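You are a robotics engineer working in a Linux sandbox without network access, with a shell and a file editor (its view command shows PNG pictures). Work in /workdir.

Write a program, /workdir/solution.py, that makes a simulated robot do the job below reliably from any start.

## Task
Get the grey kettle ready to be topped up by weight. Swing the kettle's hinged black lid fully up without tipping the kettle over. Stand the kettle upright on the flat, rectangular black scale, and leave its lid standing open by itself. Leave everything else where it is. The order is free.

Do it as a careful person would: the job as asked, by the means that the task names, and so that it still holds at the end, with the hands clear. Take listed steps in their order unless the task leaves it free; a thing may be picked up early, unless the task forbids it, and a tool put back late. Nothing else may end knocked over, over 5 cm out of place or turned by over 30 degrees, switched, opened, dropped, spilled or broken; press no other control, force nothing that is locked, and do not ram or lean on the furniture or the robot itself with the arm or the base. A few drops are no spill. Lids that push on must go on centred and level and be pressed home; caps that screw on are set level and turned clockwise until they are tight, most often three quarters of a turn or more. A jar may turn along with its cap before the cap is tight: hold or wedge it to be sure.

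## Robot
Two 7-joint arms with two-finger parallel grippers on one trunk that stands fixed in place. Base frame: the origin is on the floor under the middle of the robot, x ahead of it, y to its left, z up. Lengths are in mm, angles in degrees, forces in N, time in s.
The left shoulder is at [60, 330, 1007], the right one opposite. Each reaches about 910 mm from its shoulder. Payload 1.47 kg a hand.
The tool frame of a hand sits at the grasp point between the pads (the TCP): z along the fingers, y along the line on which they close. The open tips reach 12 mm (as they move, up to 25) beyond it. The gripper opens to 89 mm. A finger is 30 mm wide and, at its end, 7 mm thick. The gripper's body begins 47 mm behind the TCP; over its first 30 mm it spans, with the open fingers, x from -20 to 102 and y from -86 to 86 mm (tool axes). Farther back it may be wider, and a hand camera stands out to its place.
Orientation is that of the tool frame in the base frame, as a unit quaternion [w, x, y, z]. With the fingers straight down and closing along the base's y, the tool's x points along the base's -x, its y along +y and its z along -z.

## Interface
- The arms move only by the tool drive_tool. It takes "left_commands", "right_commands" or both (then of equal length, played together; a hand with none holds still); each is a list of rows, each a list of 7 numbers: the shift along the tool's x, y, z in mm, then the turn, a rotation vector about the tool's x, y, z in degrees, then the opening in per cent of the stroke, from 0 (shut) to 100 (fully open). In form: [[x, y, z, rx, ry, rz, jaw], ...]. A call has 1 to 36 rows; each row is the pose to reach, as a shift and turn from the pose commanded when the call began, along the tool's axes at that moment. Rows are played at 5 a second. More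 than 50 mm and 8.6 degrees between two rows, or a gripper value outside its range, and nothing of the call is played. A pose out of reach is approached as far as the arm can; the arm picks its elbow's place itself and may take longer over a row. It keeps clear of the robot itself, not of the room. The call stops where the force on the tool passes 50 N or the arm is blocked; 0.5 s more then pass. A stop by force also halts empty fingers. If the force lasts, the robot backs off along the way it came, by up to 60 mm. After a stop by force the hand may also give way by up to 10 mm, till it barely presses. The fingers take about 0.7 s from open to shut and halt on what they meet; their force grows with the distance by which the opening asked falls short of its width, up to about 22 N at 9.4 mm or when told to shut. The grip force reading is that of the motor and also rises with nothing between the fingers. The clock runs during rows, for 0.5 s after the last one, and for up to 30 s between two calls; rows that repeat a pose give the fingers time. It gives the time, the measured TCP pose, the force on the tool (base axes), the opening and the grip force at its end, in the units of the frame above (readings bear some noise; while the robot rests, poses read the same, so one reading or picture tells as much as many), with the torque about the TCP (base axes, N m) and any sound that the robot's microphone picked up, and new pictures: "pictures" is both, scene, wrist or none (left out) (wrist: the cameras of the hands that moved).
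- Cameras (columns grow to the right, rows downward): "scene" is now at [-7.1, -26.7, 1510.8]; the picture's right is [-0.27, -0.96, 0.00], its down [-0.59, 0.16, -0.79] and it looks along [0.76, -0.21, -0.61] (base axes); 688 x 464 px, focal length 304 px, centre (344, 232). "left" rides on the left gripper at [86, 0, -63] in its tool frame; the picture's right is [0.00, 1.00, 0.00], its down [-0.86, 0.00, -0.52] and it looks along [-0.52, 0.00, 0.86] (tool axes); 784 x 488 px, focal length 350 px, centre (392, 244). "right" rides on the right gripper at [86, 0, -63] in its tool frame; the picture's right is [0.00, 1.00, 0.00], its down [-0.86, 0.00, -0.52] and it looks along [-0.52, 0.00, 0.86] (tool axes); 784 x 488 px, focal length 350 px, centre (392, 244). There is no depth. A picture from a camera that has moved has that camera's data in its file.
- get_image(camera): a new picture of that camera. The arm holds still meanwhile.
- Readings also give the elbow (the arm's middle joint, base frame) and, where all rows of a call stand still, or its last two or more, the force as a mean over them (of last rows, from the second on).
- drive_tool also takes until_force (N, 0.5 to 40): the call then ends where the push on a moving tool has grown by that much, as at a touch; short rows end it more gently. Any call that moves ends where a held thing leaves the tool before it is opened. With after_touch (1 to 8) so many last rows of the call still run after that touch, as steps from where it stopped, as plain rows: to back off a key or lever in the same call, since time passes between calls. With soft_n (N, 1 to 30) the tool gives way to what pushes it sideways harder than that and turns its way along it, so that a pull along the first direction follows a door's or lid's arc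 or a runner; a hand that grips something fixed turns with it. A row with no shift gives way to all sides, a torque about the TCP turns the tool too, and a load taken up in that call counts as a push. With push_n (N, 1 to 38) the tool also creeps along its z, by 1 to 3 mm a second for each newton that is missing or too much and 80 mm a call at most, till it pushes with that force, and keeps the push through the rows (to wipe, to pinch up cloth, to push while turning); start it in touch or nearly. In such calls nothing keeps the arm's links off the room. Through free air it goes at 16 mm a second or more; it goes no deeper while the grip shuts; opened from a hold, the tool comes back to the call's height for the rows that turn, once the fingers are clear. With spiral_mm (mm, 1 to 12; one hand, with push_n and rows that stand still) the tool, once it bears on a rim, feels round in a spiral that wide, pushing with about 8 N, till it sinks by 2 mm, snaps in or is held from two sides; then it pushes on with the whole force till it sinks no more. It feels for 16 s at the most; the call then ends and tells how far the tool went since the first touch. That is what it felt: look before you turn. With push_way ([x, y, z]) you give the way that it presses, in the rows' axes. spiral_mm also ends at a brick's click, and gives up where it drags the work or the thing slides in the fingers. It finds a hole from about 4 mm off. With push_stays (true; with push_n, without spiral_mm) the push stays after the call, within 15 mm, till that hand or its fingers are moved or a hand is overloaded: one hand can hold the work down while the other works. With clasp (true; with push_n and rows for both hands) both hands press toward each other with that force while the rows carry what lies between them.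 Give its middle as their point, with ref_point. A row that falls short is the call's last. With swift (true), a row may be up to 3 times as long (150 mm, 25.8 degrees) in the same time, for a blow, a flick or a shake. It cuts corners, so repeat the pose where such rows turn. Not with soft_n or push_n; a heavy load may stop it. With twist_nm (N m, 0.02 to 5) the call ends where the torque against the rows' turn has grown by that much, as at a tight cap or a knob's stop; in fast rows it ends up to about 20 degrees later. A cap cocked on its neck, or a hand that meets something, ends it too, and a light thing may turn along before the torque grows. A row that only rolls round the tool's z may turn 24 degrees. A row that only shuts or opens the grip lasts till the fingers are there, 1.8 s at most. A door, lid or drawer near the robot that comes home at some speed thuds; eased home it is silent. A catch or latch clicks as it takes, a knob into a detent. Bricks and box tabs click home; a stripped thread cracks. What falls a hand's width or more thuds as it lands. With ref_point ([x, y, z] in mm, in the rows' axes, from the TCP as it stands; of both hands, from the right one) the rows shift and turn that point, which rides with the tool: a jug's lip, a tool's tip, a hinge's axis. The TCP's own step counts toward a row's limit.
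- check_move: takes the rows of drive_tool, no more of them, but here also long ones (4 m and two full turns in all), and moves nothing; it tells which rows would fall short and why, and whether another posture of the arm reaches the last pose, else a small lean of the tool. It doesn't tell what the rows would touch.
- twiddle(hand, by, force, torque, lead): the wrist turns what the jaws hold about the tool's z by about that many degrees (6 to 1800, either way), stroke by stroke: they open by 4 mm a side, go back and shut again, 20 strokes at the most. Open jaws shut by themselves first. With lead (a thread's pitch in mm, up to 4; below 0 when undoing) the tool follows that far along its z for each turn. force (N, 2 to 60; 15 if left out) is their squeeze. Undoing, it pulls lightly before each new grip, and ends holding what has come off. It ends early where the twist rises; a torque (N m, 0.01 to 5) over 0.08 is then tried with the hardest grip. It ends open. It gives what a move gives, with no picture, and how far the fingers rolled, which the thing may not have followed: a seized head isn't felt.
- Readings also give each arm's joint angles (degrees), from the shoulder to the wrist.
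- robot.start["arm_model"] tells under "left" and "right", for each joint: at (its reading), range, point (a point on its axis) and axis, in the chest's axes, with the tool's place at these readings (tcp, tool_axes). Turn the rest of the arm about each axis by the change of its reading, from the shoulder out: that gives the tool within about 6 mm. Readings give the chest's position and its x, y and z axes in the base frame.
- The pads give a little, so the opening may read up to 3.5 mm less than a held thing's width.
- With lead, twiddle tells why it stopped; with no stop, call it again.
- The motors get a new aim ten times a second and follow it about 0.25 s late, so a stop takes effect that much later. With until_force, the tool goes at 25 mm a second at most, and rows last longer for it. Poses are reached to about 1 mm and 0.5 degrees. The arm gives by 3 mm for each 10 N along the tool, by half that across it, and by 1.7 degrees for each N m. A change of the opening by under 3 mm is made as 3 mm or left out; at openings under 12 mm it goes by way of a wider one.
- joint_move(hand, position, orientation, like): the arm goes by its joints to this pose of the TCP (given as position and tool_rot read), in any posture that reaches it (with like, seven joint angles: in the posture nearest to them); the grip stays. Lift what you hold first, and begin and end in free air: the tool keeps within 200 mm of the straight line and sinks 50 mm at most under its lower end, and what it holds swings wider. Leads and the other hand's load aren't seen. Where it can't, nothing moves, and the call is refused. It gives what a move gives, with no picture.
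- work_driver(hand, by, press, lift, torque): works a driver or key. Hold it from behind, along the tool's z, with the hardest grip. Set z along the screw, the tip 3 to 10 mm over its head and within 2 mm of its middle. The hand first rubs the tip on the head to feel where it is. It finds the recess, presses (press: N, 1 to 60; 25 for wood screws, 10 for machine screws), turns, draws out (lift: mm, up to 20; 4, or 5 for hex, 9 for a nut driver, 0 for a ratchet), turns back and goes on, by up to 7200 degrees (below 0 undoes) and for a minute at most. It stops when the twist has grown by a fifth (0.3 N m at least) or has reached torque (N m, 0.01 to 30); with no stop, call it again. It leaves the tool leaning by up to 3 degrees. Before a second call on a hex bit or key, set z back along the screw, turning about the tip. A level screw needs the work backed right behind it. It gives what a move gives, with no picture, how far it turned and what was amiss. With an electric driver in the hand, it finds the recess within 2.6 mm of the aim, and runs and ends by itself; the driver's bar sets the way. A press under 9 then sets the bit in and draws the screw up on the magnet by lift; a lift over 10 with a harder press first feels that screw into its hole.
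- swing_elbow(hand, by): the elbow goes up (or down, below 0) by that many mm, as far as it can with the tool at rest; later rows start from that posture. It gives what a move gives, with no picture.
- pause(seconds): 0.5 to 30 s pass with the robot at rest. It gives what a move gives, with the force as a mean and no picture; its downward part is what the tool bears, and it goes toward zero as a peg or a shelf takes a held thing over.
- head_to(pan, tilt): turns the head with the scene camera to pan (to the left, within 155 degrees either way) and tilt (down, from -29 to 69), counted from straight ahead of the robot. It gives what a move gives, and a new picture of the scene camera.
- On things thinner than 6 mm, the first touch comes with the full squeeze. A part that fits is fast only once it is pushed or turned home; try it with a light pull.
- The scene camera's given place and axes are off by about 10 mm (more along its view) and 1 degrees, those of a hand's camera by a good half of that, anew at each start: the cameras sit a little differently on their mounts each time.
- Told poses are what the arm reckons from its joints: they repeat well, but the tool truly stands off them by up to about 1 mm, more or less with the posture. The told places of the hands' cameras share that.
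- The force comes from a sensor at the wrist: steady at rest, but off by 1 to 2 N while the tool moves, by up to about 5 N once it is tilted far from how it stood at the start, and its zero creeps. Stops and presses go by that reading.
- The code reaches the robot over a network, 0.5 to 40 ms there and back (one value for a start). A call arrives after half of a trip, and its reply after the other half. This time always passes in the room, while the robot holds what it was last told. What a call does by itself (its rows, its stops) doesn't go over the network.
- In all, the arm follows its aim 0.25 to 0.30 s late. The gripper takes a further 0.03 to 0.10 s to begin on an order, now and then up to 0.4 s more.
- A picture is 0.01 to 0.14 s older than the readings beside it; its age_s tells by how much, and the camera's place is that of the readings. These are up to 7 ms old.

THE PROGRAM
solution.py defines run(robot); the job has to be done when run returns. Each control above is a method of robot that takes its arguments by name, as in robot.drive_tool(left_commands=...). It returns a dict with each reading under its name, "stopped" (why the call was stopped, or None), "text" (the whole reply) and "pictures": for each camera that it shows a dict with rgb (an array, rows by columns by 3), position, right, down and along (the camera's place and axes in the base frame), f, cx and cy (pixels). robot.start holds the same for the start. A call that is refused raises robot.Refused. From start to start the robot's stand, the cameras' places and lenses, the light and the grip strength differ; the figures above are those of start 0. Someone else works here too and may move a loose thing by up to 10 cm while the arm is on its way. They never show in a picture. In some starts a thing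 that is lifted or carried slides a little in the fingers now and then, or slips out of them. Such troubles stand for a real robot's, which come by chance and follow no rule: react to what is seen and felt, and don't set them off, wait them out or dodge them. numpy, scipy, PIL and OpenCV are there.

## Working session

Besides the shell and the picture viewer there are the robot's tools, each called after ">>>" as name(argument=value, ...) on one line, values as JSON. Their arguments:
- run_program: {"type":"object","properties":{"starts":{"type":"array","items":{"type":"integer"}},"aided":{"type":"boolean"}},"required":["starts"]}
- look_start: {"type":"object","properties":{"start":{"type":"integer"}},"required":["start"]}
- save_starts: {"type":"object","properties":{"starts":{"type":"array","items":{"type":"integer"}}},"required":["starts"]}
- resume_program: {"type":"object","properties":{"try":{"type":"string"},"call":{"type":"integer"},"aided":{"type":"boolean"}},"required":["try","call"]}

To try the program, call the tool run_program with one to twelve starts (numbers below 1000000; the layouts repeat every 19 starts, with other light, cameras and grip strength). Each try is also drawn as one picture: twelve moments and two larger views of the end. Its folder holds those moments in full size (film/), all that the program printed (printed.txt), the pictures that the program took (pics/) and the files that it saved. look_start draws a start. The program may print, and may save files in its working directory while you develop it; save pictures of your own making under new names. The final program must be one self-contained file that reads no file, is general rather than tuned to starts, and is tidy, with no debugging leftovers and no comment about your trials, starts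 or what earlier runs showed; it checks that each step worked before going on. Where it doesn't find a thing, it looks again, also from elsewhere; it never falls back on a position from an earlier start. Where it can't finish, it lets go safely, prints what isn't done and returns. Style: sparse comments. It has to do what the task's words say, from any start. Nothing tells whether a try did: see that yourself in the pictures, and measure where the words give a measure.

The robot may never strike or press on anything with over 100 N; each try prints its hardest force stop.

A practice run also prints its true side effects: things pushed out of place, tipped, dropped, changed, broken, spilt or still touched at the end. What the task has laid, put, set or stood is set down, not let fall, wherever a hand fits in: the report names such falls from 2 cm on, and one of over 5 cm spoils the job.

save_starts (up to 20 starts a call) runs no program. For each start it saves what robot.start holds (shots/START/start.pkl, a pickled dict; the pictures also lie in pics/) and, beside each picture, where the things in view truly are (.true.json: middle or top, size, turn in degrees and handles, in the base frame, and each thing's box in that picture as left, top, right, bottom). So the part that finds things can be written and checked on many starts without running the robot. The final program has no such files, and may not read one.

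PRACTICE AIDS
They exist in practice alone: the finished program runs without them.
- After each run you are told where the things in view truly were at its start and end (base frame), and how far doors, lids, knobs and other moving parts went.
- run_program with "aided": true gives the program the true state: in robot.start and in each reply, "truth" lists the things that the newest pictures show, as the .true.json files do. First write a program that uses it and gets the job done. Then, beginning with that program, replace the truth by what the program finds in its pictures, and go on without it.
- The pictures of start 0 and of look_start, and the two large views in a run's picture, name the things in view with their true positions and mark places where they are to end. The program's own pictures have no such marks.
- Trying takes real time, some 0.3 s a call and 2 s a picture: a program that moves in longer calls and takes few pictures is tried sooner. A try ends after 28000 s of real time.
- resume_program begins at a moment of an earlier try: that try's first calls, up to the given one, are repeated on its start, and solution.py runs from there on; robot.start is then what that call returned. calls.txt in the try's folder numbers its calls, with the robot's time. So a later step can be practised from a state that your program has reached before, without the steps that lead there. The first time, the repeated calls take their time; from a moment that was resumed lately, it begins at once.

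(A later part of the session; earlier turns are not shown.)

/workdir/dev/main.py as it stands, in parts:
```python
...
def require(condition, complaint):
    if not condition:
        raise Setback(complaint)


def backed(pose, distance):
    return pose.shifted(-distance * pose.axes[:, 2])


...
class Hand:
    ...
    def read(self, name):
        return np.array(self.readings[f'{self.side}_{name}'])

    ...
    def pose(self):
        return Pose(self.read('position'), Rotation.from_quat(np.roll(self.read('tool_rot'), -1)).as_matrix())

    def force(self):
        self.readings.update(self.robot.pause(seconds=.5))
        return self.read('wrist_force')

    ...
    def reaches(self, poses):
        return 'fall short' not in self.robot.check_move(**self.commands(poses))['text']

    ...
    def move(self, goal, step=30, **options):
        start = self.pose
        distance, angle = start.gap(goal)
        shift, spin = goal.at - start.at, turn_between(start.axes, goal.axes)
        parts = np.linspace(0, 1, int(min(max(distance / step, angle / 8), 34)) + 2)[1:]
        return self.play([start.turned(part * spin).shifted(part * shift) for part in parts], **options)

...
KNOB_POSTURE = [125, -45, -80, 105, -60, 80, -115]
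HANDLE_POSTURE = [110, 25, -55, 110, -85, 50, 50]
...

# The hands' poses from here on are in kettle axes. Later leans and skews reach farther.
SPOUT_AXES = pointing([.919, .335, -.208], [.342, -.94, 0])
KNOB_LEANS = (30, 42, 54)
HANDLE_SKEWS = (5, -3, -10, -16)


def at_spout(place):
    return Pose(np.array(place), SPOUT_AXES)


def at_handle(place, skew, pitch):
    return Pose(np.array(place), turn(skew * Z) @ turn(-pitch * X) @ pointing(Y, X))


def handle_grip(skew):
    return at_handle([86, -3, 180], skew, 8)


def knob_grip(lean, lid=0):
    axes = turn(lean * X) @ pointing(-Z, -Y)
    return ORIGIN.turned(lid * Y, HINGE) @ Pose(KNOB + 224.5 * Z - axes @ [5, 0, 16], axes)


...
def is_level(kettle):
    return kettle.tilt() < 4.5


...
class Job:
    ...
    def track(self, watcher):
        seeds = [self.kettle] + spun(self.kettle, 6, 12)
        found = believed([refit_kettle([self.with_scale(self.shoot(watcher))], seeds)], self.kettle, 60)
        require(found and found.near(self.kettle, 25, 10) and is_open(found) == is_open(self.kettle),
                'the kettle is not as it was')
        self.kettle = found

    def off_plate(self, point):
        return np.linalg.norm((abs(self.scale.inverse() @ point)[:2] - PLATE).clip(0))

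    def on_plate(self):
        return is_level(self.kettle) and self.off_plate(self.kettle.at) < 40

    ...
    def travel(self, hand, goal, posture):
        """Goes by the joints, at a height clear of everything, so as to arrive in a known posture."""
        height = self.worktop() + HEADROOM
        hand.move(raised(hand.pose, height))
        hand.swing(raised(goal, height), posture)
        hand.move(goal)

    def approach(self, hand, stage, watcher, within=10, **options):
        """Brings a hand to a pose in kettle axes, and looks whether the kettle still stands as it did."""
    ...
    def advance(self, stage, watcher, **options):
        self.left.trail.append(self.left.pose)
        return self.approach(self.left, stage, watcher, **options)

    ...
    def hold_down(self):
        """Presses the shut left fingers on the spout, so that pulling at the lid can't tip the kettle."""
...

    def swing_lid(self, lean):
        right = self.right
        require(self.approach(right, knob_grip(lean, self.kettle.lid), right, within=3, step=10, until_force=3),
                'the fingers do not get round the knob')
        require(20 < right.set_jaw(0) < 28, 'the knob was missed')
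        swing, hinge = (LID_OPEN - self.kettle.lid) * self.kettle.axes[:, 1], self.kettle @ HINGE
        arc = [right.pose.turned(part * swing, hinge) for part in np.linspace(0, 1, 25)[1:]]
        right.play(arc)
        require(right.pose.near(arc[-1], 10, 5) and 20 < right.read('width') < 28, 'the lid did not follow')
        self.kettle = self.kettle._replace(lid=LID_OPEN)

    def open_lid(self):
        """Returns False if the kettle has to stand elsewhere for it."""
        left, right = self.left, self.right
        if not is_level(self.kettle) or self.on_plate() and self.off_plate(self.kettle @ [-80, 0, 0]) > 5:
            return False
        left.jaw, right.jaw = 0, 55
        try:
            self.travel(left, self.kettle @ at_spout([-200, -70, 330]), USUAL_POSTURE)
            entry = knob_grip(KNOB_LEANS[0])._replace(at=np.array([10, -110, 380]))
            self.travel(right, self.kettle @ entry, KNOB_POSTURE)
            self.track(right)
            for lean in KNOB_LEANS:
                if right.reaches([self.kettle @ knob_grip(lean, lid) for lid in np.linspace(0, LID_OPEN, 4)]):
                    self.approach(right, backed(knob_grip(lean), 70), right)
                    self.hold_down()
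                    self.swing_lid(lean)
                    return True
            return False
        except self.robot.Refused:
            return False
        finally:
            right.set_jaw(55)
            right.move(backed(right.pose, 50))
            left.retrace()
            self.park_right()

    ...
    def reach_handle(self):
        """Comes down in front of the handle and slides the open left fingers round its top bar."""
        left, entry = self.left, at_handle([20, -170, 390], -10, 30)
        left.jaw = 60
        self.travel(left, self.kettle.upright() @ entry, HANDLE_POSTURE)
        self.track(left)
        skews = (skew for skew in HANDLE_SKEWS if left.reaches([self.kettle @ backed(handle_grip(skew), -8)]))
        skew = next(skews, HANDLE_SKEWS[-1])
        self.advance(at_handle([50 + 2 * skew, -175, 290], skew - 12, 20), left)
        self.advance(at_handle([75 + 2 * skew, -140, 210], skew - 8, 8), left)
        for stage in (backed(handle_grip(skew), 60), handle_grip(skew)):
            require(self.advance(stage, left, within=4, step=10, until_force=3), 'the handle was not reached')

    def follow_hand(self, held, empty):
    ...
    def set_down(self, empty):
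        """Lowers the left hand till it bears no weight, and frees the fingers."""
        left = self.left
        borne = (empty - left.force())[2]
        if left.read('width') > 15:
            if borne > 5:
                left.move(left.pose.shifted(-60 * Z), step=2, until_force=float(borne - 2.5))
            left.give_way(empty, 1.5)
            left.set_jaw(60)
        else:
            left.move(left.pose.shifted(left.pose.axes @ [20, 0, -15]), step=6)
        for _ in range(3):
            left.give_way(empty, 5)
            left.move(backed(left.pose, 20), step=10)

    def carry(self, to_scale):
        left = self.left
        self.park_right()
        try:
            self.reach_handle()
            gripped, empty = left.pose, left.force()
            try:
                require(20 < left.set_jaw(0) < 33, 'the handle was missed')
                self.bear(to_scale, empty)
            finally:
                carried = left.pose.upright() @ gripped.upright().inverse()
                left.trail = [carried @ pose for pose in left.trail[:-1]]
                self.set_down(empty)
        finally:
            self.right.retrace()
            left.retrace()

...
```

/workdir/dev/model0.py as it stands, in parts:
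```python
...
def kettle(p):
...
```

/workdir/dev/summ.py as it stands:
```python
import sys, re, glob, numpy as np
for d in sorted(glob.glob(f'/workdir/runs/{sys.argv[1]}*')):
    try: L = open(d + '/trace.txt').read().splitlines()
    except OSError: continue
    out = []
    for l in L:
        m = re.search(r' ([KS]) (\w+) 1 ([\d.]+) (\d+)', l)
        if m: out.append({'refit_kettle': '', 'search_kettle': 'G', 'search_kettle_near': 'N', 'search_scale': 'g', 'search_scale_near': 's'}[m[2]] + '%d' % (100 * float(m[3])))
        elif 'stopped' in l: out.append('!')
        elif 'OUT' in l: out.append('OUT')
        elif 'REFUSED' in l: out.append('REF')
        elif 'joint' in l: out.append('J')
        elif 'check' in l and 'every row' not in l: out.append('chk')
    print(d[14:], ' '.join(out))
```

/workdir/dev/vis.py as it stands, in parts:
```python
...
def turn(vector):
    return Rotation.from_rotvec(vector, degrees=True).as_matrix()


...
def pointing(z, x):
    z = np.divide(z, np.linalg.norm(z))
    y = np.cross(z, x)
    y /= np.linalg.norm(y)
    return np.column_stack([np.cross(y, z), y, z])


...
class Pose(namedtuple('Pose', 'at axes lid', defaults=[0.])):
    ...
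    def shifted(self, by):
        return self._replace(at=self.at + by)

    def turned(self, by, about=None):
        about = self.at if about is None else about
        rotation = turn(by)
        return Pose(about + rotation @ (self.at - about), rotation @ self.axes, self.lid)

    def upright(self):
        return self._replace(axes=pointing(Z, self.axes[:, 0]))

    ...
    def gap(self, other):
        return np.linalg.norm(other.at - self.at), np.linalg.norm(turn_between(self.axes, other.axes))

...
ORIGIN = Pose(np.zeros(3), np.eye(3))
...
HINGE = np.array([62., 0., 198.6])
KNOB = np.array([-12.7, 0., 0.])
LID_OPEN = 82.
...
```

```bash
cd /workdir; cp dev/main.py dev/main3.py; cp dev/vis.py dev/vis3.py; python - <<'EOF'
s = open('dev/main.py').read()
def rep(a, b):
    global s
    assert s.count(a) == 1, (s.count(a), a)
    s = s.replace(a, b)
rep('''# The hands' poses from here on are in kettle axes. Later leans and skews reach farther.
SPOUT_AXES = pointing([.919, .335, -.208], [.342, -.94, 0])
KNOB_LEANS = (30, 42, 54)
HANDLE_SKEWS = (5, -3, -10, -16)
''', '''# The hands' poses from here on are in kettle axes. Later skews reach farther.
SPOUT_AXES = pointing([.919, .335, -.208], [.342, -.94, 0])
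KNOB_AXES = turn(30 * X) @ pointing(-Z, -Y)
HANDLE_SKEWS = (5, -3, -10, -16)
WAY_OUT = turn(5 * Z) @ -Y
''')
rep('''    return at_handle([86, -3, 180], skew, 8)


def knob_grip(lean, lid=0):
    axes = turn(lean * X) @ pointing(-Z, -Y)
    return ORIGIN.turned(lid * Y, HINGE) @ Pose(KNOB + 224.5 * Z - axes @ [5, 0, 16], axes)
''', '''    clear_of_lid = .4 * max(0, -skew)
    grip = at_handle([87 + clear_of_lid, -3, 180], skew, 8)
    return grip.turned(clear_of_lid * grip.axes[:, 2])


def knob_grip(lid=0):
    return ORIGIN.turned(lid * Y, HINGE) @ Pose(KNOB + 224.5 * Z - KNOB_AXES @ [5, 0, 16], KNOB_AXES)
''')
rep('''    def swing_lid(self, lean):
        right = self.right
        require(self.approach(right, knob_grip(lean, self.kettle.lid), right,''', '''    def swing_lid(self):
        right = self.right
        require(self.approach(right, knob_grip(self.kettle.lid), right,''')
rep('''        if not is_level(self.kettle) or self.on_plate() and self.off_plate(self.kettle @ [-80, 0, 0]) > 5:
            return False
''', '''        overhangs = self.on_plate() and self.off_plate(self.kettle @ [-80, 0, 0]) > 5
        if overhangs or not is_level(self.kettle) or self.kettle.gap(self.home)[1] > 30:
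            return False
''')
rep('''            entry = knob_grip(KNOB_LEANS[0])._replace(at=np.array([10, -110, 380]))
            self.travel(right, self.kettle @ entry, KNOB_POSTURE)
            self.track(right)
            for lean in KNOB_LEANS:
                if right.reaches([self.kettle @ knob_grip(lean, lid) for lid in np.linspace(0, LID_OPEN, 4)]):
                    self.approach(right, backed(knob_grip(lean), 70), right)
                    self.hold_down()
                    self.swing_lid(lean)
                    return True
            return False
''', '''            self.travel(right, self.kettle @ Pose(np.array([10, -110, 380]), KNOB_AXES), KNOB_POSTURE)
            self.track(right)
            arc = [self.kettle @ knob_grip(lid) for lid in np.linspace(0, LID_OPEN, 4)]
            if not (right.reaches(arc) and left.reaches([self.kettle @ at_spout([-80, -5, 200])])):
                return False
            self.approach(right, backed(knob_grip(), 70), right)
            self.hold_down()
            self.swing_lid()
            return True
''')
rep('''        """Comes down in front of the handle and slides the open left fingers round its top bar."""
        left, entry = self.left, at_handle([20, -170, 390], -10, 30)
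        left.jaw = 60
        self.travel(left, self.kettle.upright() @ entry, HANDLE_POSTURE)
''', '''        """Slides the open left fingers round the handle's top bar. Returns the force on the hand in free air."""
        left, entry = self.left, at_handle([20, -170, 390], -10, 30)
        left.jaw = 60
        self.travel(left, self.home.upright()._replace(at=self.kettle.at) @ entry, HANDLE_POSTURE)
''')
rep('''        for stage in (backed(handle_grip(skew), 60), handle_grip(skew)):
            require(self.advance(stage, left, within=4, step=10, until_force=3), 'the handle was not reached')
''', '''        gently = dict(watcher=left, within=4, step=10, until_force=3)
        require(self.advance(handle_grip(skew).shifted(60 * WAY_OUT), **gently), 'the handle is out of reach')
        empty = left.force()
        require(self.advance(handle_grip(skew), **gently), 'the fingers do not get round the handle')
        return empty
''')
rep('''            left.move(backed(left.pose, 20), step=10)
''', '''            left.move(left.pose.shifted(self.kettle.axes @ WAY_OUT * 20), step=10)
''')
rep('''            self.reach_handle()
            gripped, empty = left.pose, left.force()
''', '''            empty = self.reach_handle()
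            gripped = left.pose
''')
open('dev/main.py', 'w').write(s)
EOF
cat > dev/c1.py <<'EOF'
CASES = {(591,-134): dict(HANDLE_SKEWS=(-3,)), (580,-87): ('A', 600, -130, -35), (608,-137): dict(HANDLE_SKEWS=(-16,)), (594,-143): dict(HANDLE_SKEWS=(-10,)), (652,-51): ('A', 620, -60, 35)}
EOF
cat dev/vis.py dev/main.py dev/dbg.py dev/case.py dev/c1.py > solution.py; python -c "
import ast;ast.parse(open('solution.py').read())"; awk 'length>120' dev/vis.py dev/main.py; cat dev/tr.py
```

```text
import sys, re
L = open(f'/workdir/runs/{sys.argv[1]}/trace.txt').read().splitlines(); a, b = int(sys.argv[2]), int(sys.argv[3]); n = 0
for l in L:
    m = re.match(r'(\d+) ', l)
    if m: n = int(m[1])
    if a <= n <= b:
        l = re.sub(r' +', ' ', l).replace('[ ', '[').replace(' ]', ']').replace('refit_kettle ', '').replace('drive ', '').replace('the force on the tool changed by as much as was asked', 'touch')
        l = re.sub(r'; the commanded pose.*', '', l)
        if len(sys.argv) < 5: l = re.sub(r'J \[.*?\] ', '', l); l = re.sub(r'top \[.*?\] ', '', l)
        print(l[:230])
```

>>> run_program(starts=[30,31,32,33,36], aided=true)

```text
start 30: the program ran to its end; ended at 140 s after 99 calls; force stops 0; side effects: none; picture: runs/021_start30/film.png
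truly, at the start (base frame, mm): kettle lid middle [593.0, -106.0, 972.0], turned to -0.0 degrees (shut 0.0, open 82.0); kettle middle [591.0, -134.0, 871.0], turned -91.0 degrees; kitchen scale pan top [615.0, 117.0, 791.0], turned -91.0 degrees
truly, at the end (base frame, mm): kettle lid middle [615.0, 62.0, 1047.0], turned to 81.8 degrees (shut 0.0, open 82.0); kettle middle [615.0, 84.0, 889.0], turned -91.0 degrees; kettle switch middle [518.0, 62.0, 813.0], turned to 0.0 degrees (shut 0.0, open 14.0); kitchen scale tare button middle [510.0, 65.0, 792.0], slid to -0.0 (shut 0.0, open 2.0); mug middle [494.0, -440.0, 820.0], turned -126.0 degrees; kitchen scale middle [597.0, 118.0, 782.0], turned -91.0 degrees
truly, parts that move: kettle lid turns from 0 (shut) to 82 (open) degrees: -0 at the start, -0 to 82 on the way, 81.8 at the end; kitchen scale tare button slides from 0 (shut) to 2 (open) mm: -0 at the start, -0 to -0 on the way, -0 at the end; kettle switch turns from 0 (shut) to 14 (open) degrees: -0 at the start, -0 to -0 on the way, 0 at the end; top cutlery unit drawer slides from 0 (shut) to 437 (open) mm: 0 at the start, 0 to 0 on the way, 0 at the end
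{'HANDLE_SKEWS': (-3,)}
state [591.0, -134.0, 871.0] tilt 0 lid -0.0
Done: the kettle stands on the scale with its lid up.
calls 99 t 139.8

start 31: the program ran to its end; ended at 141 s after 104 calls; force stops 0; side effects: none; picture: runs/021_start31/film.png
truly, at the start (base frame, mm): kettle lid middle [651.0, -23.0, 972.0], turned to -0.0 degrees (shut 0.0, open 82.0); kettle middle [652.0, -51.0, 871.0], turned -86.0 degrees; kitchen scale pan top [653.0, 201.0, 791.0], turned -86.0 degrees
truly, at the end (base frame, mm): kettle lid middle [658.0, 148.0, 1047.0], turned to 81.8 degrees (shut 0.0, open 82.0); kettle middle [656.0, 169.0, 889.0], turned -86.0 degrees; kettle switch middle [562.0, 138.0, 813.0], turned to 0.0 degrees (shut 0.0, open 14.0); kitchen scale tare button middle [553.0, 139.0, 792.0], slid to -0.0 (shut 0.0, open 2.0); mug middle [583.0, -365.0, 820.0], turned -121.0 degrees; kitchen scale middle [635.0, 199.0, 782.0], turned -86.0 degrees
truly, parts that move: kettle lid turns from 0 (shut) to 82 (open) degrees: -0 at the start, -0 to 82 on the way, 81.8 at the end; kitchen scale tare button slides from 0 (shut) to 2 (open) mm: -0 at the start, -0 to -0 on the way, -0 at the end; kettle switch turns from 0 (shut) to 14 (open) degrees: -0 at the start, -0 to -0 on the way, 0 at the end; top cutlery unit drawer slides from 0 (shut) to 437 (open) mm: 0 at the start, 0 to 0 on the way, 0 at the end
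constructed ('A', 620, -60, 35) at call 7
Setback: it found no way there; nothing moved.
state [652.0, -51.0, 871.0] tilt 0 lid -0.0
Done: the kettle stands on the scale with its lid up.
calls 104 t 140.8

start 32: the program ran to its end; ended at 326 s after 277 calls; force stops 0; side effects: none; picture: runs/021_start32/film.png
truly, at the start (base frame, mm): kettle lid middle [581.0, -59.0, 972.0], turned to -0.0 degrees (shut 0.0, open 82.0); kettle middle [580.0, -87.0, 871.0], turned -91.0 degrees; kitchen scale pan top [603.0, 164.0, 791.0], turned -91.0 degrees; kettle switch middle [483.0, -108.0, 795.0], turned to -0.0 degrees (shut 0.0, open 14.0); kitchen scale tare button middle [498.0, 112.0, 792.0], slid to -0.0 (shut 0.0, open 2.0)
truly, at the end (base frame, mm): kettle lid middle [604.0, 112.0, 1047.0], turned to 81.8 degrees (shut 0.0, open 82.0); kettle middle [604.0, 133.0, 889.0], turned -91.0 degrees; kettle switch middle [507.0, 111.0, 813.0], turned to 0.0 degrees (shut 0.0, open 14.0); kitchen scale tare button middle [498.0, 112.0, 792.0], slid to -0.0 (shut 0.0, open 2.0); mug middle [483.0, -393.0, 820.0], turned -126.0 degrees; kitchen scale middle [585.0, 165.0, 782.0], turned -91.0 degrees
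truly, parts that move: kettle lid turns from 0 (shut) to 82 (open) degrees: -0 at the start, -0 to 82 on the way, 81.8 at the end; kettle switch turns from 0 (shut) to 14 (open) degrees: -0 at the start, -0 to -0 on the way, 0 at the end; kitchen scale tare button slides from 0 (shut) to 2 (open) mm: -0 at the start, -0 to -0 on the way, -0 at the end; top cutlery unit drawer slides from 0 (shut) to 437 (open) mm: 0 at the start, 0 to 0 on the way, 0 at the end
constructed ('A', 600, -130, -35) at call 31
Setback: the handle is out of reach.
state [580.0, -87.0, 871.0] tilt 0 lid -0.0
constructed ('A', 600, -130, -35) at call 62
Setback: the handle is out of reach.
state [580.0, -87.0, 871.0] tilt 0 lid -0.0
constructed ('A', 600, -130, -35) at call 93
Setback: the handle is out of reach.
state [580.0, -87.0, 871.0] tilt 0 lid -0.0
constructed ('A', 600, -130, -35) at call 130
Setback: the handle is out of reach.
state [580.0, -87.0, 871.0] tilt 0 lid -0.0
constructed ('A', 600, -130, -35) at call 167
Setback: the handle is out of reach.
state [580.0, -87.0, 871.0] tilt 0 lid -0.0
constructed ('A', 600, -130, -35) at call 180
Setback: it found no way there; nothing moved.
state [580.0, -87.0, 871.0] tilt 0 lid -0.0
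Done: the kettle stands on the scale with its lid up.
calls 277 t 325.8

start 33: the program ran to its end; ended at 660 s after 517 calls; force stops 0; side effects: none; picture: runs/021_start33/film.png
truly, at the start (base frame, mm): kettle lid middle [608.0, -109.0, 972.0], turned to -0.0 degrees (shut 0.0, open 82.0); kettle middle [608.0, -137.0, 871.0], turned -89.0 degrees; kitchen scale pan top [621.0, 115.0, 791.0], turned -89.0 degrees
truly, at the end (base frame, mm): kettle lid middle [607.0, -153.0, 1029.0], turned to 82.0 degrees (shut 0.0, open 82.0); kettle middle [607.0, -131.0, 871.0], turned -90.0 degrees; kitchen scale pan top [621.0, 115.0, 791.0], turned -89.0 degrees; kitchen scale tare button middle [518.0, 58.0, 792.0], slid to -0.0 (shut 0.0, open 2.0); kitchen scale middle [603.0, 115.0, 782.0], turned -89.0 degrees; kettle switch middle [510.0, -155.0, 795.0], turned to 0.0 degrees (shut 0.0, open 14.0); mug middle [523.0, -447.0, 820.0], turned -124.0 degrees
truly, parts that move: kettle lid turns from 0 (shut) to 82 (open) degrees: -0 at the start, -0 to 82 on the way, 82 at the end; kitchen scale tare button slides from 0 (shut) to 2 (open) mm: -0 at the start, -0 to -0 on the way, -0 at the end; kettle switch turns from 0 (shut) to 14 (open) degrees: -0 at the start, -0 to -0 on the way, 0 at the end; top cutlery unit drawer slides from 0 (shut) to 437 (open) mm: 0 at the start, 0 to 0 on the way, 0 at the end
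{'HANDLE_SKEWS': (-16,)}
state [608.0, -137.0, 871.0] tilt 0 lid -0.0
Setback: the kettle is not as it was.
Setback: the kettle is not as it was.
Setback: the kettle does not get to its place.
Setback: the kettle is not as it was.
Not done: the kettle is not on the scale.
calls 517 t 659.9

start 36: the program ran to its end; ended at 141 s after 107 calls; force stops 0; side effects: none; picture: runs/021_start36/film.png
truly, at the start (base frame, mm): kettle lid middle [595.0, -115.0, 972.0], turned to -0.0 degrees (shut 0.0, open 82.0); kettle middle [594.0, -143.0, 871.0], turned -91.0 degrees; kitchen scale pan top [614.0, 108.0, 791.0], turned -91.0 degrees
truly, at the end (base frame, mm): kettle lid middle [616.0, 55.0, 1047.0], turned to 81.8 degrees (shut 0.0, open 82.0); kettle middle [615.0, 76.0, 889.0], turned -91.0 degrees; kettle switch middle [518.0, 54.0, 813.0], turned to 0.0 degrees (shut 0.0, open 14.0); kitchen scale tare button middle [510.0, 54.0, 792.0], slid to -0.0 (shut 0.0, open 2.0); mug middle [501.0, -451.0, 820.0], turned -126.0 degrees; kitchen scale middle [596.0, 108.0, 782.0], turned -91.0 degrees
truly, parts that move: kettle lid turns from 0 (shut) to 82 (open) degrees: -0 at the start, -0 to 81.9 on the way, 81.8 at the end; kitchen scale tare button slides from 0 (shut) to 2 (open) mm: -0 at the start, -0 to -0 on the way, -0 at the end; kettle switch turns from 0 (shut) to 14 (open) degrees: -0 at the start, -0 to -0 on the way, 0 at the end; top cutlery unit drawer slides from 0 (shut) to 437 (open) mm: 0 at the start, 0 to 0 on the way, 0 at the end
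{'HANDLE_SKEWS': (-10,)}
state [594.0, -143.0, 871.0] tilt 0 lid -0.0
Done: the kettle stands on the scale with its lid up.
calls 107 t 140.4
```

```bash
cd /workdir/dev; python summ.py 021; python tr.py 021_start33 50 200
```

```text
021_start30 G92 G90 g100 g100 N91 N92 s100 s97 J J 98 96 97 95 ! 96 81 J N83 N92 s90 s90 J J 84 84 83 82 71 s100 75 s100 69 s98 73 s99 74 s99 72 s100 77 ! N93 N94 s98 s71
021_start31 G92 G93 g100 g100 J REF N94 N87 s100 s94 J J 97 93 93 93 ! 96 83 J N83 N92 s100 s92 J J 89 91 87 84 83 s100 80 s100 75 s100 76 s99 76 s99 73 s100 73 ! N94 N96 s100 s95
021_start32 G87 G92 g100 g93 J J 91 OUT 93 OUT 94 OUT 94 OUT 94 OUT 93 OUT 93 OUT 93 OUT 93 OUT 93 N91 N86 s76 s95 J J 89 OUT 92 OUT 91 OUT 91 OUT 91 OUT 91 OUT 91 OUT 93 OUT 93 OUT 93 N90 N89 s87 s93 J J 92 OUT 93 OUT 92 OUT 92 OUT 92 OUT 92 OUT 92 OUT 92 OUT 92 OUT 91 J J N91 N91 s100 s93 J J 91 OUT 92 OUT 92 OUT 92 OUT 92 OUT 92 OUT 92 OUT 92 OUT 93 OUT 92 J J N90 N93 s100 s97 J J 89 OUT 93 OUT 93 OUT 92 OUT 92 OUT 92 OUT 92 OUT 92 OUT 92 OUT 92 J J N85 N82 s100 s94 J REF N87 N90 s100 s95 J J 97 93 93 94 ! 94 83 J N84 N89 s77 s95 J J 90 91 91 91 73 s100 83 s100 79 s100 82 s99 83 s99 77 s100 79 ! N95 N98 s97 s98
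021_start33 G34 G91 g100 g97 N88 N91 s100 s95 J J 96 92 92 92 ! 94 78 J N84 N91 s100 s95 J J 90 89 84 95 75 N91 N88 s77 s98 J J 90 88 84 93 76 N92 N88 s77 s98 J J 91 89 85 95 78 s100 86 ! s100 78 s100 82 s100 75 s100 77 s100 83 ! s97 84 s100 84 ! N96 N99 s98 s90 J REF J J J 97 96 90 95 83 s83 g87 87 ! s98 86 s100 87 s99 84 s100 83 s100 81 OUT s100 78 OUT s100 77 OUT s100 77 OUT s100 79 OUT s100 77 OUT s100 79 OUT s100 79 OUT s100 76 OUT s100 78 OUT s100 78 OUT s100 77 OUT s100 77 OUT s100 78 OUT s100 77 ! OUT N93 N87 s79 s95 ! J J 97 85 86 90 ! 91 77 77 J N84 N90 s100 s95 J J 91 90 85 94 73 N91 N92 s82 s97 J J 91 90 84 95 82 s100 82 ! s100 70 s100 78 s100 67 s100 77 s100 77 s100 81 ! N98 N99 s98 s94 J REF J J J 95 96 90 95 83 s67 g67 86 s100 86 s100 87 s98 83 s100 78 OUT s100 76 ! OUT N91 N86 s79 s92 ! J J 98 85 85 87 ! 89 70 J N84 N91 s100 s98
021_start36 G33 G92 g100 g100 N93 N94 s100 s100 J J 97 95 94 93 ! 96 81 J N81 N91 s97 s92 J J 85 85 81 90 67 s100 78 s100 71 s100 78 s99 71 s99 68 s100 78 ! N95 N95 s97 s78
51 left t 69.3 [547.3 -203.8 951.6] F [0.2 -0.1 -0.4] w 53.2 
 K 1 0.95 239 [607.3 -105.2 773.] tilt 0.2 lid 82.0 err [0.1 0.3 -0.] [0.1 -0.2 0.4] low 773 true tilt 0 low 773 lid 82.0 0.5
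53 pause [0.1 0.1 -0.3]
54 left t 74.0 [605.9 -199.4 953.1] F [0.1 0.3 -0.2] w 53.2 
 K 1 0.75 196 [606.8 -105.7 774.2] tilt 0.9 lid 0.0 err [-0.2 0.8 1.2] [0.6 -0.7 0.3] low 773 true tilt 0 low 773 lid 81.9 0.7
56 left t 75.9 [547.2 -203.8 951.9] F [0.4 -0.1 0.2] w 53.2 
57 left t 77.5 [466.7 -151. 983.2] F [0. 0.1 -0.3] w 53.2 
58 left t 78.8 [433.7 -126. 1062.5] F [0.3 0.1 0.] w 53.2 
59 left t 80.4 [438.6 -129.4 1161.1] F [0.4 0.4 -0.2] w 53.2 
 K search_kettle_near 1 0.91 241 [607.1 -106.1 771.8] tilt 0.2 lid 81.8 err [0.1 0.4 -1.2] [-0.2 0.2 0.] low 771 true tilt 0 low 773 lid 81.9 1.2
 K search_kettle_near 1 0.88 122 [608.3 -104.1 766.1] tilt 0.4 lid 82.0 err [1.3 2.4 -6.9] [-0.2 0.4 0.5] low 765 true tilt 0 low 773 lid 81.9 1.0
 S search_scale_near 1 0.77 47 [603.7 106.4 768.9] tilt 0.0 lid 0.0 err [0.7 -8.1 -4.1] true [621.0, 115.0] 0.1
 S search_scale_near 1 0.98 59 [605.1 112.5 768.8] tilt 0.0 lid 0.0 err [2.1 -2.3 -4.2] true [621.0, 115.0] 0.1
62 right t 83.8 [456.8 -404.8 1251.6] F [-0.5 -0.2 -0.1] w 88.7 
63 joint right t 84.5 [456.8 -405.8 1251.5] F [-0.1 -0.2 -0.6] w 88.7 
64 right t 85.5 [457.3 -406.1 1221.6] F [-0.4 -0.4 0.2] w 88.7 
65 left t 87.0 [438.3 -129.3 1251.] F [0.1 0.2 -0.2] w 53.2 
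66 joint left t 87.8 [437.4 -131. 1251.6] F [0.2 0.4 -0.3] w 53.2 
67 left t 89.1 [437.2 -129.3 1161.5] F [0.2 0.3 -0.4] w 53.2 
 K 1 0.9 238 [606.8 -106.2 771.4] tilt 0.3 lid 81.7 err [-0.2 0.3 -1.6] [-0.2 0.3 0.] low 771 true tilt 0 low 773 lid 81.9 0.3
69 check every row is in reach
70 left t 91.1 [434.9 -129.2 1062.4] F [0. 0.1 -0.4] w 53.2 
 K 1 0.88 277 [607.7 -106.4 772.1] tilt 0.4 lid 81.7 err [0.7 0.1 -0.9] [-0.4 -0.2 -0.2] low 772 true tilt 0 low 773 lid 81.9 0.3
72 left t 93.0 [467.5 -152.6 981.8] F [0.1 0. -0.1] w 53.2 
 K 1 0.84 319 [608.6 -106.1 772.3] tilt 0.4 lid 81.7 err [1.6 0.4 -0.7] [-0.2 -0.3 -0.2] low 772 true tilt 0 low 773 lid 81.9 0.3
74 left t 98.3 [548. -205.6 952.4] F [0.1 0.3 0.] w 53.2 
 K 1 0.93 237 [607.3 -106.2 773.1] tilt 0.1 lid 82.0 err [0.3 0.3 0.1] [0. -0.1 0.3] low 773 true tilt 0 low 773 lid 81.9 0.5
76 pause [0.2 0.3 -0.1]
77 left t 103.0 [607.4 -199.3 953.3] F [0.1 0.2 -0.1] w 53.2 
 mount left [-3.8 -2. -5.7] [0.3 0.2 0.] 0.94 101
 K 1 0.76 198 [606.5 -105.9 774.2] tilt 0.9 lid 0.0 err [-1.2 0.6 1.2] [0.7 -0.6 0.9] low 773 true tilt 0 low 773 lid 81.8 0.7
79 left t 105.0 [547.9 -205.2 952.] F [0.5 0.1 0.] w 53.2 
80 left t 106.5 [467.3 -153.1 982.3] F [0.4 0.2 -0.1] w 53.2 
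81 left t 107.9 [435. -128.9 1062.1] F [0.1 0.2 -0.2] w 53.2 
82 left t 109.4 [437.4 -129.3 1161.2] F [-0.1 0.4 -0.3] w 53.2 
 K search_kettle_near 1 0.92 243 [607.3 -106.7 771.7] tilt 0.3 lid 81.8 err [-0.5 -0.2 -1.3] [-0.2 0.3 0.3] low 771 true tilt 0 low 773 lid 81.8 1.3
 K search_kettle_near 1 0.88 123 [607.9 -105.3 766.2] tilt 0.5 lid 82.0 err [0.1 1.2 -6.8] [-0.3 0.4 1.1] low 766 true tilt 0 low 773 lid 81.8 1.1
 S search_scale_near 1 0.77 46 [604.5 106.3 768.5] tilt 0.0 lid 0.0 err [1.5 -8. -4.5] true [621.0, 115.0] 0.1
 S search_scale_near 1 0.98 58 [604.6 112.8 768.4] tilt 0.0 lid 0.0 err [1.6 -1.9 -4.6] true [621.0, 115.0] 0.1
85 right t 113.0 [457.2 -406.3 1251.4] F [0. -0.3 -0.1] w 88.7 
86 joint right t 113.7 [457.1 -406.3 1251.3] F [0.1 -0.4 0.] w 88.7 
87 right t 114.7 [457.1 -407.3 1221.6] F [-0.1 -0.3 0.] w 88.7 
88 left t 116.2 [437.2 -129.5 1251.3] F [0. 0.4 -0.2] w 53.2 
89 joint left t 117.0 [437.9 -131.2 1251.4] F [0. 0.4 -0.1] w 53.2 
90 left t 118.3 [437.8 -130.1 1161.8] F [0.2 0.4 0.] w 53.2 
 K 1 0.91 242 [606.1 -106.6 771.7] tilt 0.3 lid 81.7 err [-1.6 -0.1 -1.3] [-0.1 0.3 0.4] low 771 true tilt 0 low 773 lid 81.8 0.3
92 check every row is in reach
93 left t 120.3 [434.1 -132.1 1062.9] F [0.1 0.2 0.] w 53.2 
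 K 1 0.89 282 [608. -107.6 772.1] tilt 0.4 lid 81.5 err [0.3 -1.1 -0.9] [-0.3 -0.3 0.1] low 772 true tilt 0 low 773 lid 81.8 0.3
95 left t 122.2 [468. -154.8 981.4] F [0.4 0.2 0.2] w 53.2 
 K 1 0.85 321 [608.4 -106.5 772.5] tilt 0.3 lid 81.8 err [0.7 -0. -0.5] [-0.1 -0.3 0.2] low 772 true tilt 0 low 773 lid 81.8 0.4
97 left t 127.5 [549.7 -207.1 951.7] F [0.4 0.3 0.1] w 53.2 
 K 1 0.95 242 [607.5 -106.8 772.9] tilt 0.2 lid 82.0 err [-0.3 -0.3 -0.1] [0.1 -0.1 0.5] low 773 true tilt 0 low 773 lid 81.8 0.5
99 pause [0.3 0.2 0.3]
100 left t 132.2 [608.3 -200.1 953.2] F [0.2 0.2 0.2] w 53.2 
 K 1 0.78 200 [608. -107.1 773.4] tilt 0.5 lid 82.0 err [0.6 0.4 0.4] [0.4 -0.3 -0.1] low 773 true tilt 0 low 773 lid 81.8 0.7
102 left t 134.4 [607.7 -199.6 952.2] F [-0.2 2.1 0.] w 28.7 
103 right t 138.8 [459.4 103.2 1215.2] F [-0.5 -0.7 0.4] w 88.7 
104 left t 140.7 [608.1 -200.7 984.1] F [0.3 0.3 -8.9] w 28.7 
107 pause [0.1 0.4 -8.9]
 S search_scale_near 1 1.0 120 [605.3 113. 768.1] tilt 0.0 lid 0.0 err [2.3 -1.7 -4.9] true [621.0, 115.0] 0.1
 K 1 0.86 213 [607.8 -112.8 804.5] tilt 0.8 lid 82.0 err [0.8 -2.3 1.5] [-0.8 -0.2 -0.5] low 803 true tilt 1 low 803 lid 81.9 1.0
108 left t 145.6 [622.5 -159.3 984.3] F [0.3 -0.4 -5.6] w 33.2 stopped in row 7 (left hand): touch
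111 pause [0.2 0.3 -8.9]
 S search_scale_near 1 1.0 120 [605.4 113. 768.] tilt 0.0 lid 0.0 err [2.4 -1.7 -5.] true [621.0, 115.0] 0.1
 K 1 0.78 224 [624.8 -108.7 790.4] tilt 13.3 lid 0.7 err [-4.2 -41.7 11.4] [-13.3 0.2 4.4] low 772 true tilt 9 low 779 lid 2.9 1.0
112 left t 149.6 [622.8 -159. 1019.2] F [0. 0.2 -8.7] w 29.9 
115 pause [0.1 0.1 -8.8]
 S search_scale_near 1 1.0 120 [605.4 113. 767.9] tilt 0.0 lid 0.0 err [2.4 -1.7 -5.1] true [621.0, 115.0] 0.1
 K 1 0.82 205 [625.3 -93.3 827.9] tilt 10.5 lid 1.0 err [-9. -25.6 19.9] [-9.7 4. -0.4] low 814 true tilt 12 low 808 lid 2.9 1.0
116 left t 154.1 [608. -139.8 985.7] F [0.4 0.5 -8.7] w 29.9 
119 pause [0.1 0.4 -8.7]
 S search_scale_near 1 1.0 111 [605.3 113.1 767.9] tilt 0.0 lid 0.0 err [2.3 -1.6 -5.1] true [621.0, 115.0] 0.1
 K 1 0.75 210 [620.6 -43.6 808.3] tilt 1.2 lid 1.7 err [-2.3 -0.8 3.3] [-0.3 1.1 0.] low 807 true tilt 2 low 805 lid 2.9 0.9
120 left t 158.9 [606.9 -91.2 983.6] F [0.5 0.3 -8.9] w 29.9 
123 pause [0.4 0.4 -8.7]
 S search_scale_near 1 1.0 96 [605.3 112.9 767.8] tilt 0.0 lid 0.0 err [2.3 -1.8 -5.2] true [621.0, 115.0] 0.1
 K 1 0.77 230 [621.2 -1.3 802.8] tilt 3.2 lid 0.8 err [-3.5 -7.3 7.8] [-2.7 1.6 -0.] low 798 true tilt 4 low 795 lid 2.9 0.9
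124 left t 163.3 [604.1 -49.4 984.] F [0.1 0.2 -8.7] w 29.9 
127 pause [0.1 0.4 -8.6]
 S search_scale_near 1 1.0 88 [605.3 113. 767.6] tilt 0.0 lid 0.0 err [2.3 -1.7 -5.4] true [621.0, 115.0] 0.1
 K 1 0.83 249 [622. 48.6 807.9] tilt 0.4 lid 0.8 err [-0.2 -0.5 2.9] [-0.2 0.3 -0.2] low 807 true tilt 1 low 805 lid 2.9 0.9
128 left t 167.7 [604.3 -14.5 983.5] F [0.3 0.3 -8.3] w 29.9 stopped in row 5 (left hand): touch
131 pause [0.3 0.2 -8.4]
 S search_scale_near 1 0.97 69 [605.1 112.8 767.6] tilt 0.0 lid 0.0 err [2.1 -1.9 -5.4] true [621.0, 115.0] 0.1
 K 1 0.84 260 [622. 77.8 804.2] tilt 2.6 lid 1.4 err [-0.9 -6.7 5.2] [-2.5 0.8 0.] low 801 true tilt 3 low 799 lid 2.9 1.0
132 left t 171.6 [602.3 13.9 985.7] F [0.1 0.4 -9.1] w 29.9 
135 pause [0.5 0.2 -8.9]
 S search_scale_near 1 1.0 42 [604.7 112.4 767.4] tilt 0.0 lid 0.0 err [1.7 -2.4 -5.6] true [621.0, 115.0] 0.1
 K 1 0.84 249 [622.6 113.2 810.5] tilt 0.2 lid 1.8 err [0.8 -0.3 1.5] [-0.2 0.1 -0.2] low 810 true tilt 1 low 809 lid 2.9 0.9
136 pause [0.2 0.3 -8.8]
137 left t 178.0 [603.4 13.1 965.9] F [0.5 0.2 -4.1] w 29.9 stopped in row 14 (left hand): touch
138 pause [0.3 0.2 -4.9]
139 left t 179.9 [602.8 13.3 965.7] F [-0.2 0.4 -2.7] w 29.9 
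140 pause [0. 0.1 -1.5]
141 left t 182.7 [602.6 13. 965.5] F [0.2 0.3 0.4] w 53.6 
142 pause [0.3 0.4 0.4]
143 left t 185.0 [583.2 14.4 964.4] F [0. 0.3 0.2] w 53.6 
144 pause [0. 0.1 0.2]
145 left t 187.4 [563. 15.9 963.9] F [0.3 0.3 0.1] w 53.6 
146 pause [-0.1 0.3 0.3]
147 left t 189.7 [542.9 17.7 963.9] F [0.3 0.3 0.2] w 53.6 
148 right t 194.1 [456.7 -407.2 1221.3] F [-0.1 -0.3 0.] w 88.7 
149 left t 195.6 [460.3 54.8 1013.8] F [0. 0.4 0.1] w 53.6 
150 left t 197.2 [426.3 77.9 1095.8] F [0. 0.5 0.1] w 53.6 
151 left t 198.8 [430.7 79. 1194.4] F [0.2 0.4 0.1] w 53.6 
 mount left [-3.9 -2. -5.5] [0.3 0.1 0.] 1.0 110
 K search_kettle_near 1 0.96 190 [621.6 113.1 791.5] tilt 0.3 lid 2.0 err [-1.3 -0.4 0.5] [-0.2 -0.2 0.1] low 791 true tilt 0 low 791 lid 2.9 1.2
 K search_kettle_near 1 0.99 106 [622.7 110.5 790.2] tilt 0.3 lid 2.0 err [-0.2 -3. -0.8] [0.1 -0.3 -0.1] low 790 true tilt 0 low 791 lid 2.9 1.1
 S search_scale_near 1 0.98 117 [604.8 115.9 767.2] tilt 0.0 lid 0.0 err [1.8 1.2 -5.8] true [621.0, 115.0] 0.1
 S search_scale_near 1 0.9 46 [605.5 118.9 767.] tilt 0.0 lid 0.0 err [2.5 4.2 -6.] true [621.0, 115.0] 0.1
154 left t 202.5 [430.1 79.4 1251.2] F [-0.2 0.6 -0.1] w 0.0 
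155 joint left t 206.8 [582.3 323. 1251.1] F [-0.4 0.3 0.2] w 0.0 
156 left t 208.6 [582.7 322.6 1120.9] F [-0.3 0. 0.7] w 0.0 
157 right t 209.7 [456.9 -407.1 1251.4] F [-0.5 -0.9 -0.1] w 48.8 
158 REFUSED joint_move it found no way there; nothing moved
159 right t 210.7 [456.8 -407.3 1251.3] F [-0.4 -0.7 -0.1] w 48.8 
160 right t 211.8 [426.4 -438.2 1275.8] F [-0.9 -0.4 -0.2] w 48.8 
161 right t 213.2 [426.5 -438.1 1275.8] F [-0.8 -0.4 0.] w 88.7 
162 joint right t 214.7 [471.7 -186.7 1251.3] F [-0.5 -0.7 -0.1] w 88.7 
163 right t 215.7 [471.3 -186.8 1241.8] F [-0.7 -0.6 -0.1] w 88.7 
164 right t 216.6 [471.6 -187. 1251.] F [-0.5 -0.3 -0.4] w 88.7 
165 joint right t 217.3 [471.6 -187.1 1251.2] F [-0.3 -0.5 -0.2] w 88.7 
166 right t 218.3 [471.6 -186.3 1241.4] F [-0.4 -0.1 0.1] w 88.7 
167 left t 220.0 [583.4 322.9 1251.1] F [-0.5 0.1 0.] w 52.9 
168 joint left t 224.7 [452.3 88.7 1251.1] F [0. 0.6 0.2] w 53.2 
169 left t 226.0 [451.6 88.7 1181.1] F [0.2 0.8 0.4] w 53.2 
 K 1 0.97 206 [621.3 113.4 791.3] tilt 0.2 lid 2.2 err [-1.5 -0.1 0.3] [-0.2 -0.2 0.2] low 791 true tilt 0 low 791 lid 2.9 0.3
171 check every row is in reach
172 left t 227.9 [445.6 123.4 1081.4] F [-0.1 0.7 0.3] w 53.2 
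 K 1 0.96 193 [622.8 113.9 790.8] tilt 0.2 lid 2.8 err [-0.1 0.4 -0.2] [0.1 -0.1 0.1] low 791 true tilt 0 low 791 lid 2.9 0.3
174 left t 229.7 [478.1 92.7 1000.8] F [0.1 0.6 0.1] w 53.2 
 K 1 0.9 223 [623.2 113.1 790.5] tilt 0.2 lid 3.0 err [0.4 -0.4 -0.5] [-0.2 0.2 -0.] low 790 true tilt 0 low 791 lid 2.9 0.3
176 left t 234.8 [546.7 26.9 970.9] F [0. 0.3 0.3] w 53.2 
 K 1 0.95 251 [623.5 113.7 791.] tilt 0.4 lid 2.5 err [0.7 0.2 -0.] [-0. -0.4 0.] low 790 true tilt 0 low 791 lid 2.9 0.5
178 pause [0.1 0.3 0.2]
179 left t 239.4 [605.1 22.6 970.8] F [0.1 0.5 0.3] w 53.2 
 K 1 0.83 222 [624.1 113.2 791.7] tilt 0.8 lid 2.5 err [1.5 0.2 0.7] [0.3 -0.8 0.3] low 791 true tilt 0 low 791 lid 2.9 0.7
181 left t 242.3 [605.2 22.1 970.4] F [-0.5 0.1 -1.5] w 28.7 
182 right t 245.0 [457.2 106.4 1215.] F [-0.4 -0.3 0.7] w 88.7 
183 left t 246.4 [605.7 23. 985.] F [-0.2 0.5 -9.2] w 28.7 
186 pause [0.3 0.2 -8.4]
 S search_scale_near 1 0.83 25 [604.2 112.3 767.1] tilt 0.0 lid 0.0 err [1.2 -2.6 -5.9] true [621.0, 115.0] 0.1
 S search_scale 1 0.87 26 [604.3 112.1 771.3] tilt 0.0 lid 0.0 err [1.3 -2.7 -1.7] true [621.0, 115.0] 0.5
 K 1 0.87 233 [623.5 110.8 806.3] tilt 0.3 lid 2.6 err [0.4 0.3 0.3] [-0.2 -0.1 0.1] low 806 true tilt 0 low 806 lid 2.9 0.9
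187 left t 250.3 [602.5 11.9 984.] F [0.1 0.5 -6.3] w 32.0 stopped in row 3 (left hand): touch
190 pause [0.2 0.3 -2.7]
 S search_scale_near 1 0.98 44 [604.8 113.3 767.1] tilt 0.0 lid 0.0 err [1.8 -1.4 -5.9] true [621.0, 115.0] 0.1
 K 1 0.86 254 [616.6 84.6 797.9] tilt 5.0 lid 2.9 err [-4.7 -12.7 8.9] [-4.9 1.2 1.1] low 791 true tilt 5 low 789 lid 2.9 1.0
191 left t 253.8 [602. 11.1 1001.2] F [0.1 0.4 -8.7] w 30.4 
194 pause [0.1 0.2 -8.8]
 S search_scale_near 1 1.0 47 [604.8 113.3 767.] tilt 0.0 lid 0.0 err [1.7 -1.4 -6.] true [621.0, 115.0] 0.1
 K 1 0.87 250 [616.4 86.7 816.7] tilt 4.4 lid 3.1 err [-4.4 -10.6 7.7] [-4. 1.8 0.] low 811 true tilt 4 low 809 lid 2.9 0.9
195 left t 260.0 [586.8 -51.5 985.7] F [0.2 0.2 -8.5] w 30.4 
198 pause [0.1 0.4 -8.5]
 S search_scale_near 1 0.99 86 [605.1 113.3 767.1] tilt 0.0 lid 0.0 err [2.1 -1.4 -5.9] true [621.0, 115.0] 0.1
 K 1 0.84 239 [605.2 37.9 807.7] tilt 0.8 lid 3.0 err [-2. 0.7 1.7] [0.4 0.7 0.2] low 807 true tilt 1 low 806 lid 2.9 1.0
199 left t 265.1 [586.8 -100.1 985.9] F [0.3 0.4 -8.8] w 30.4 
```

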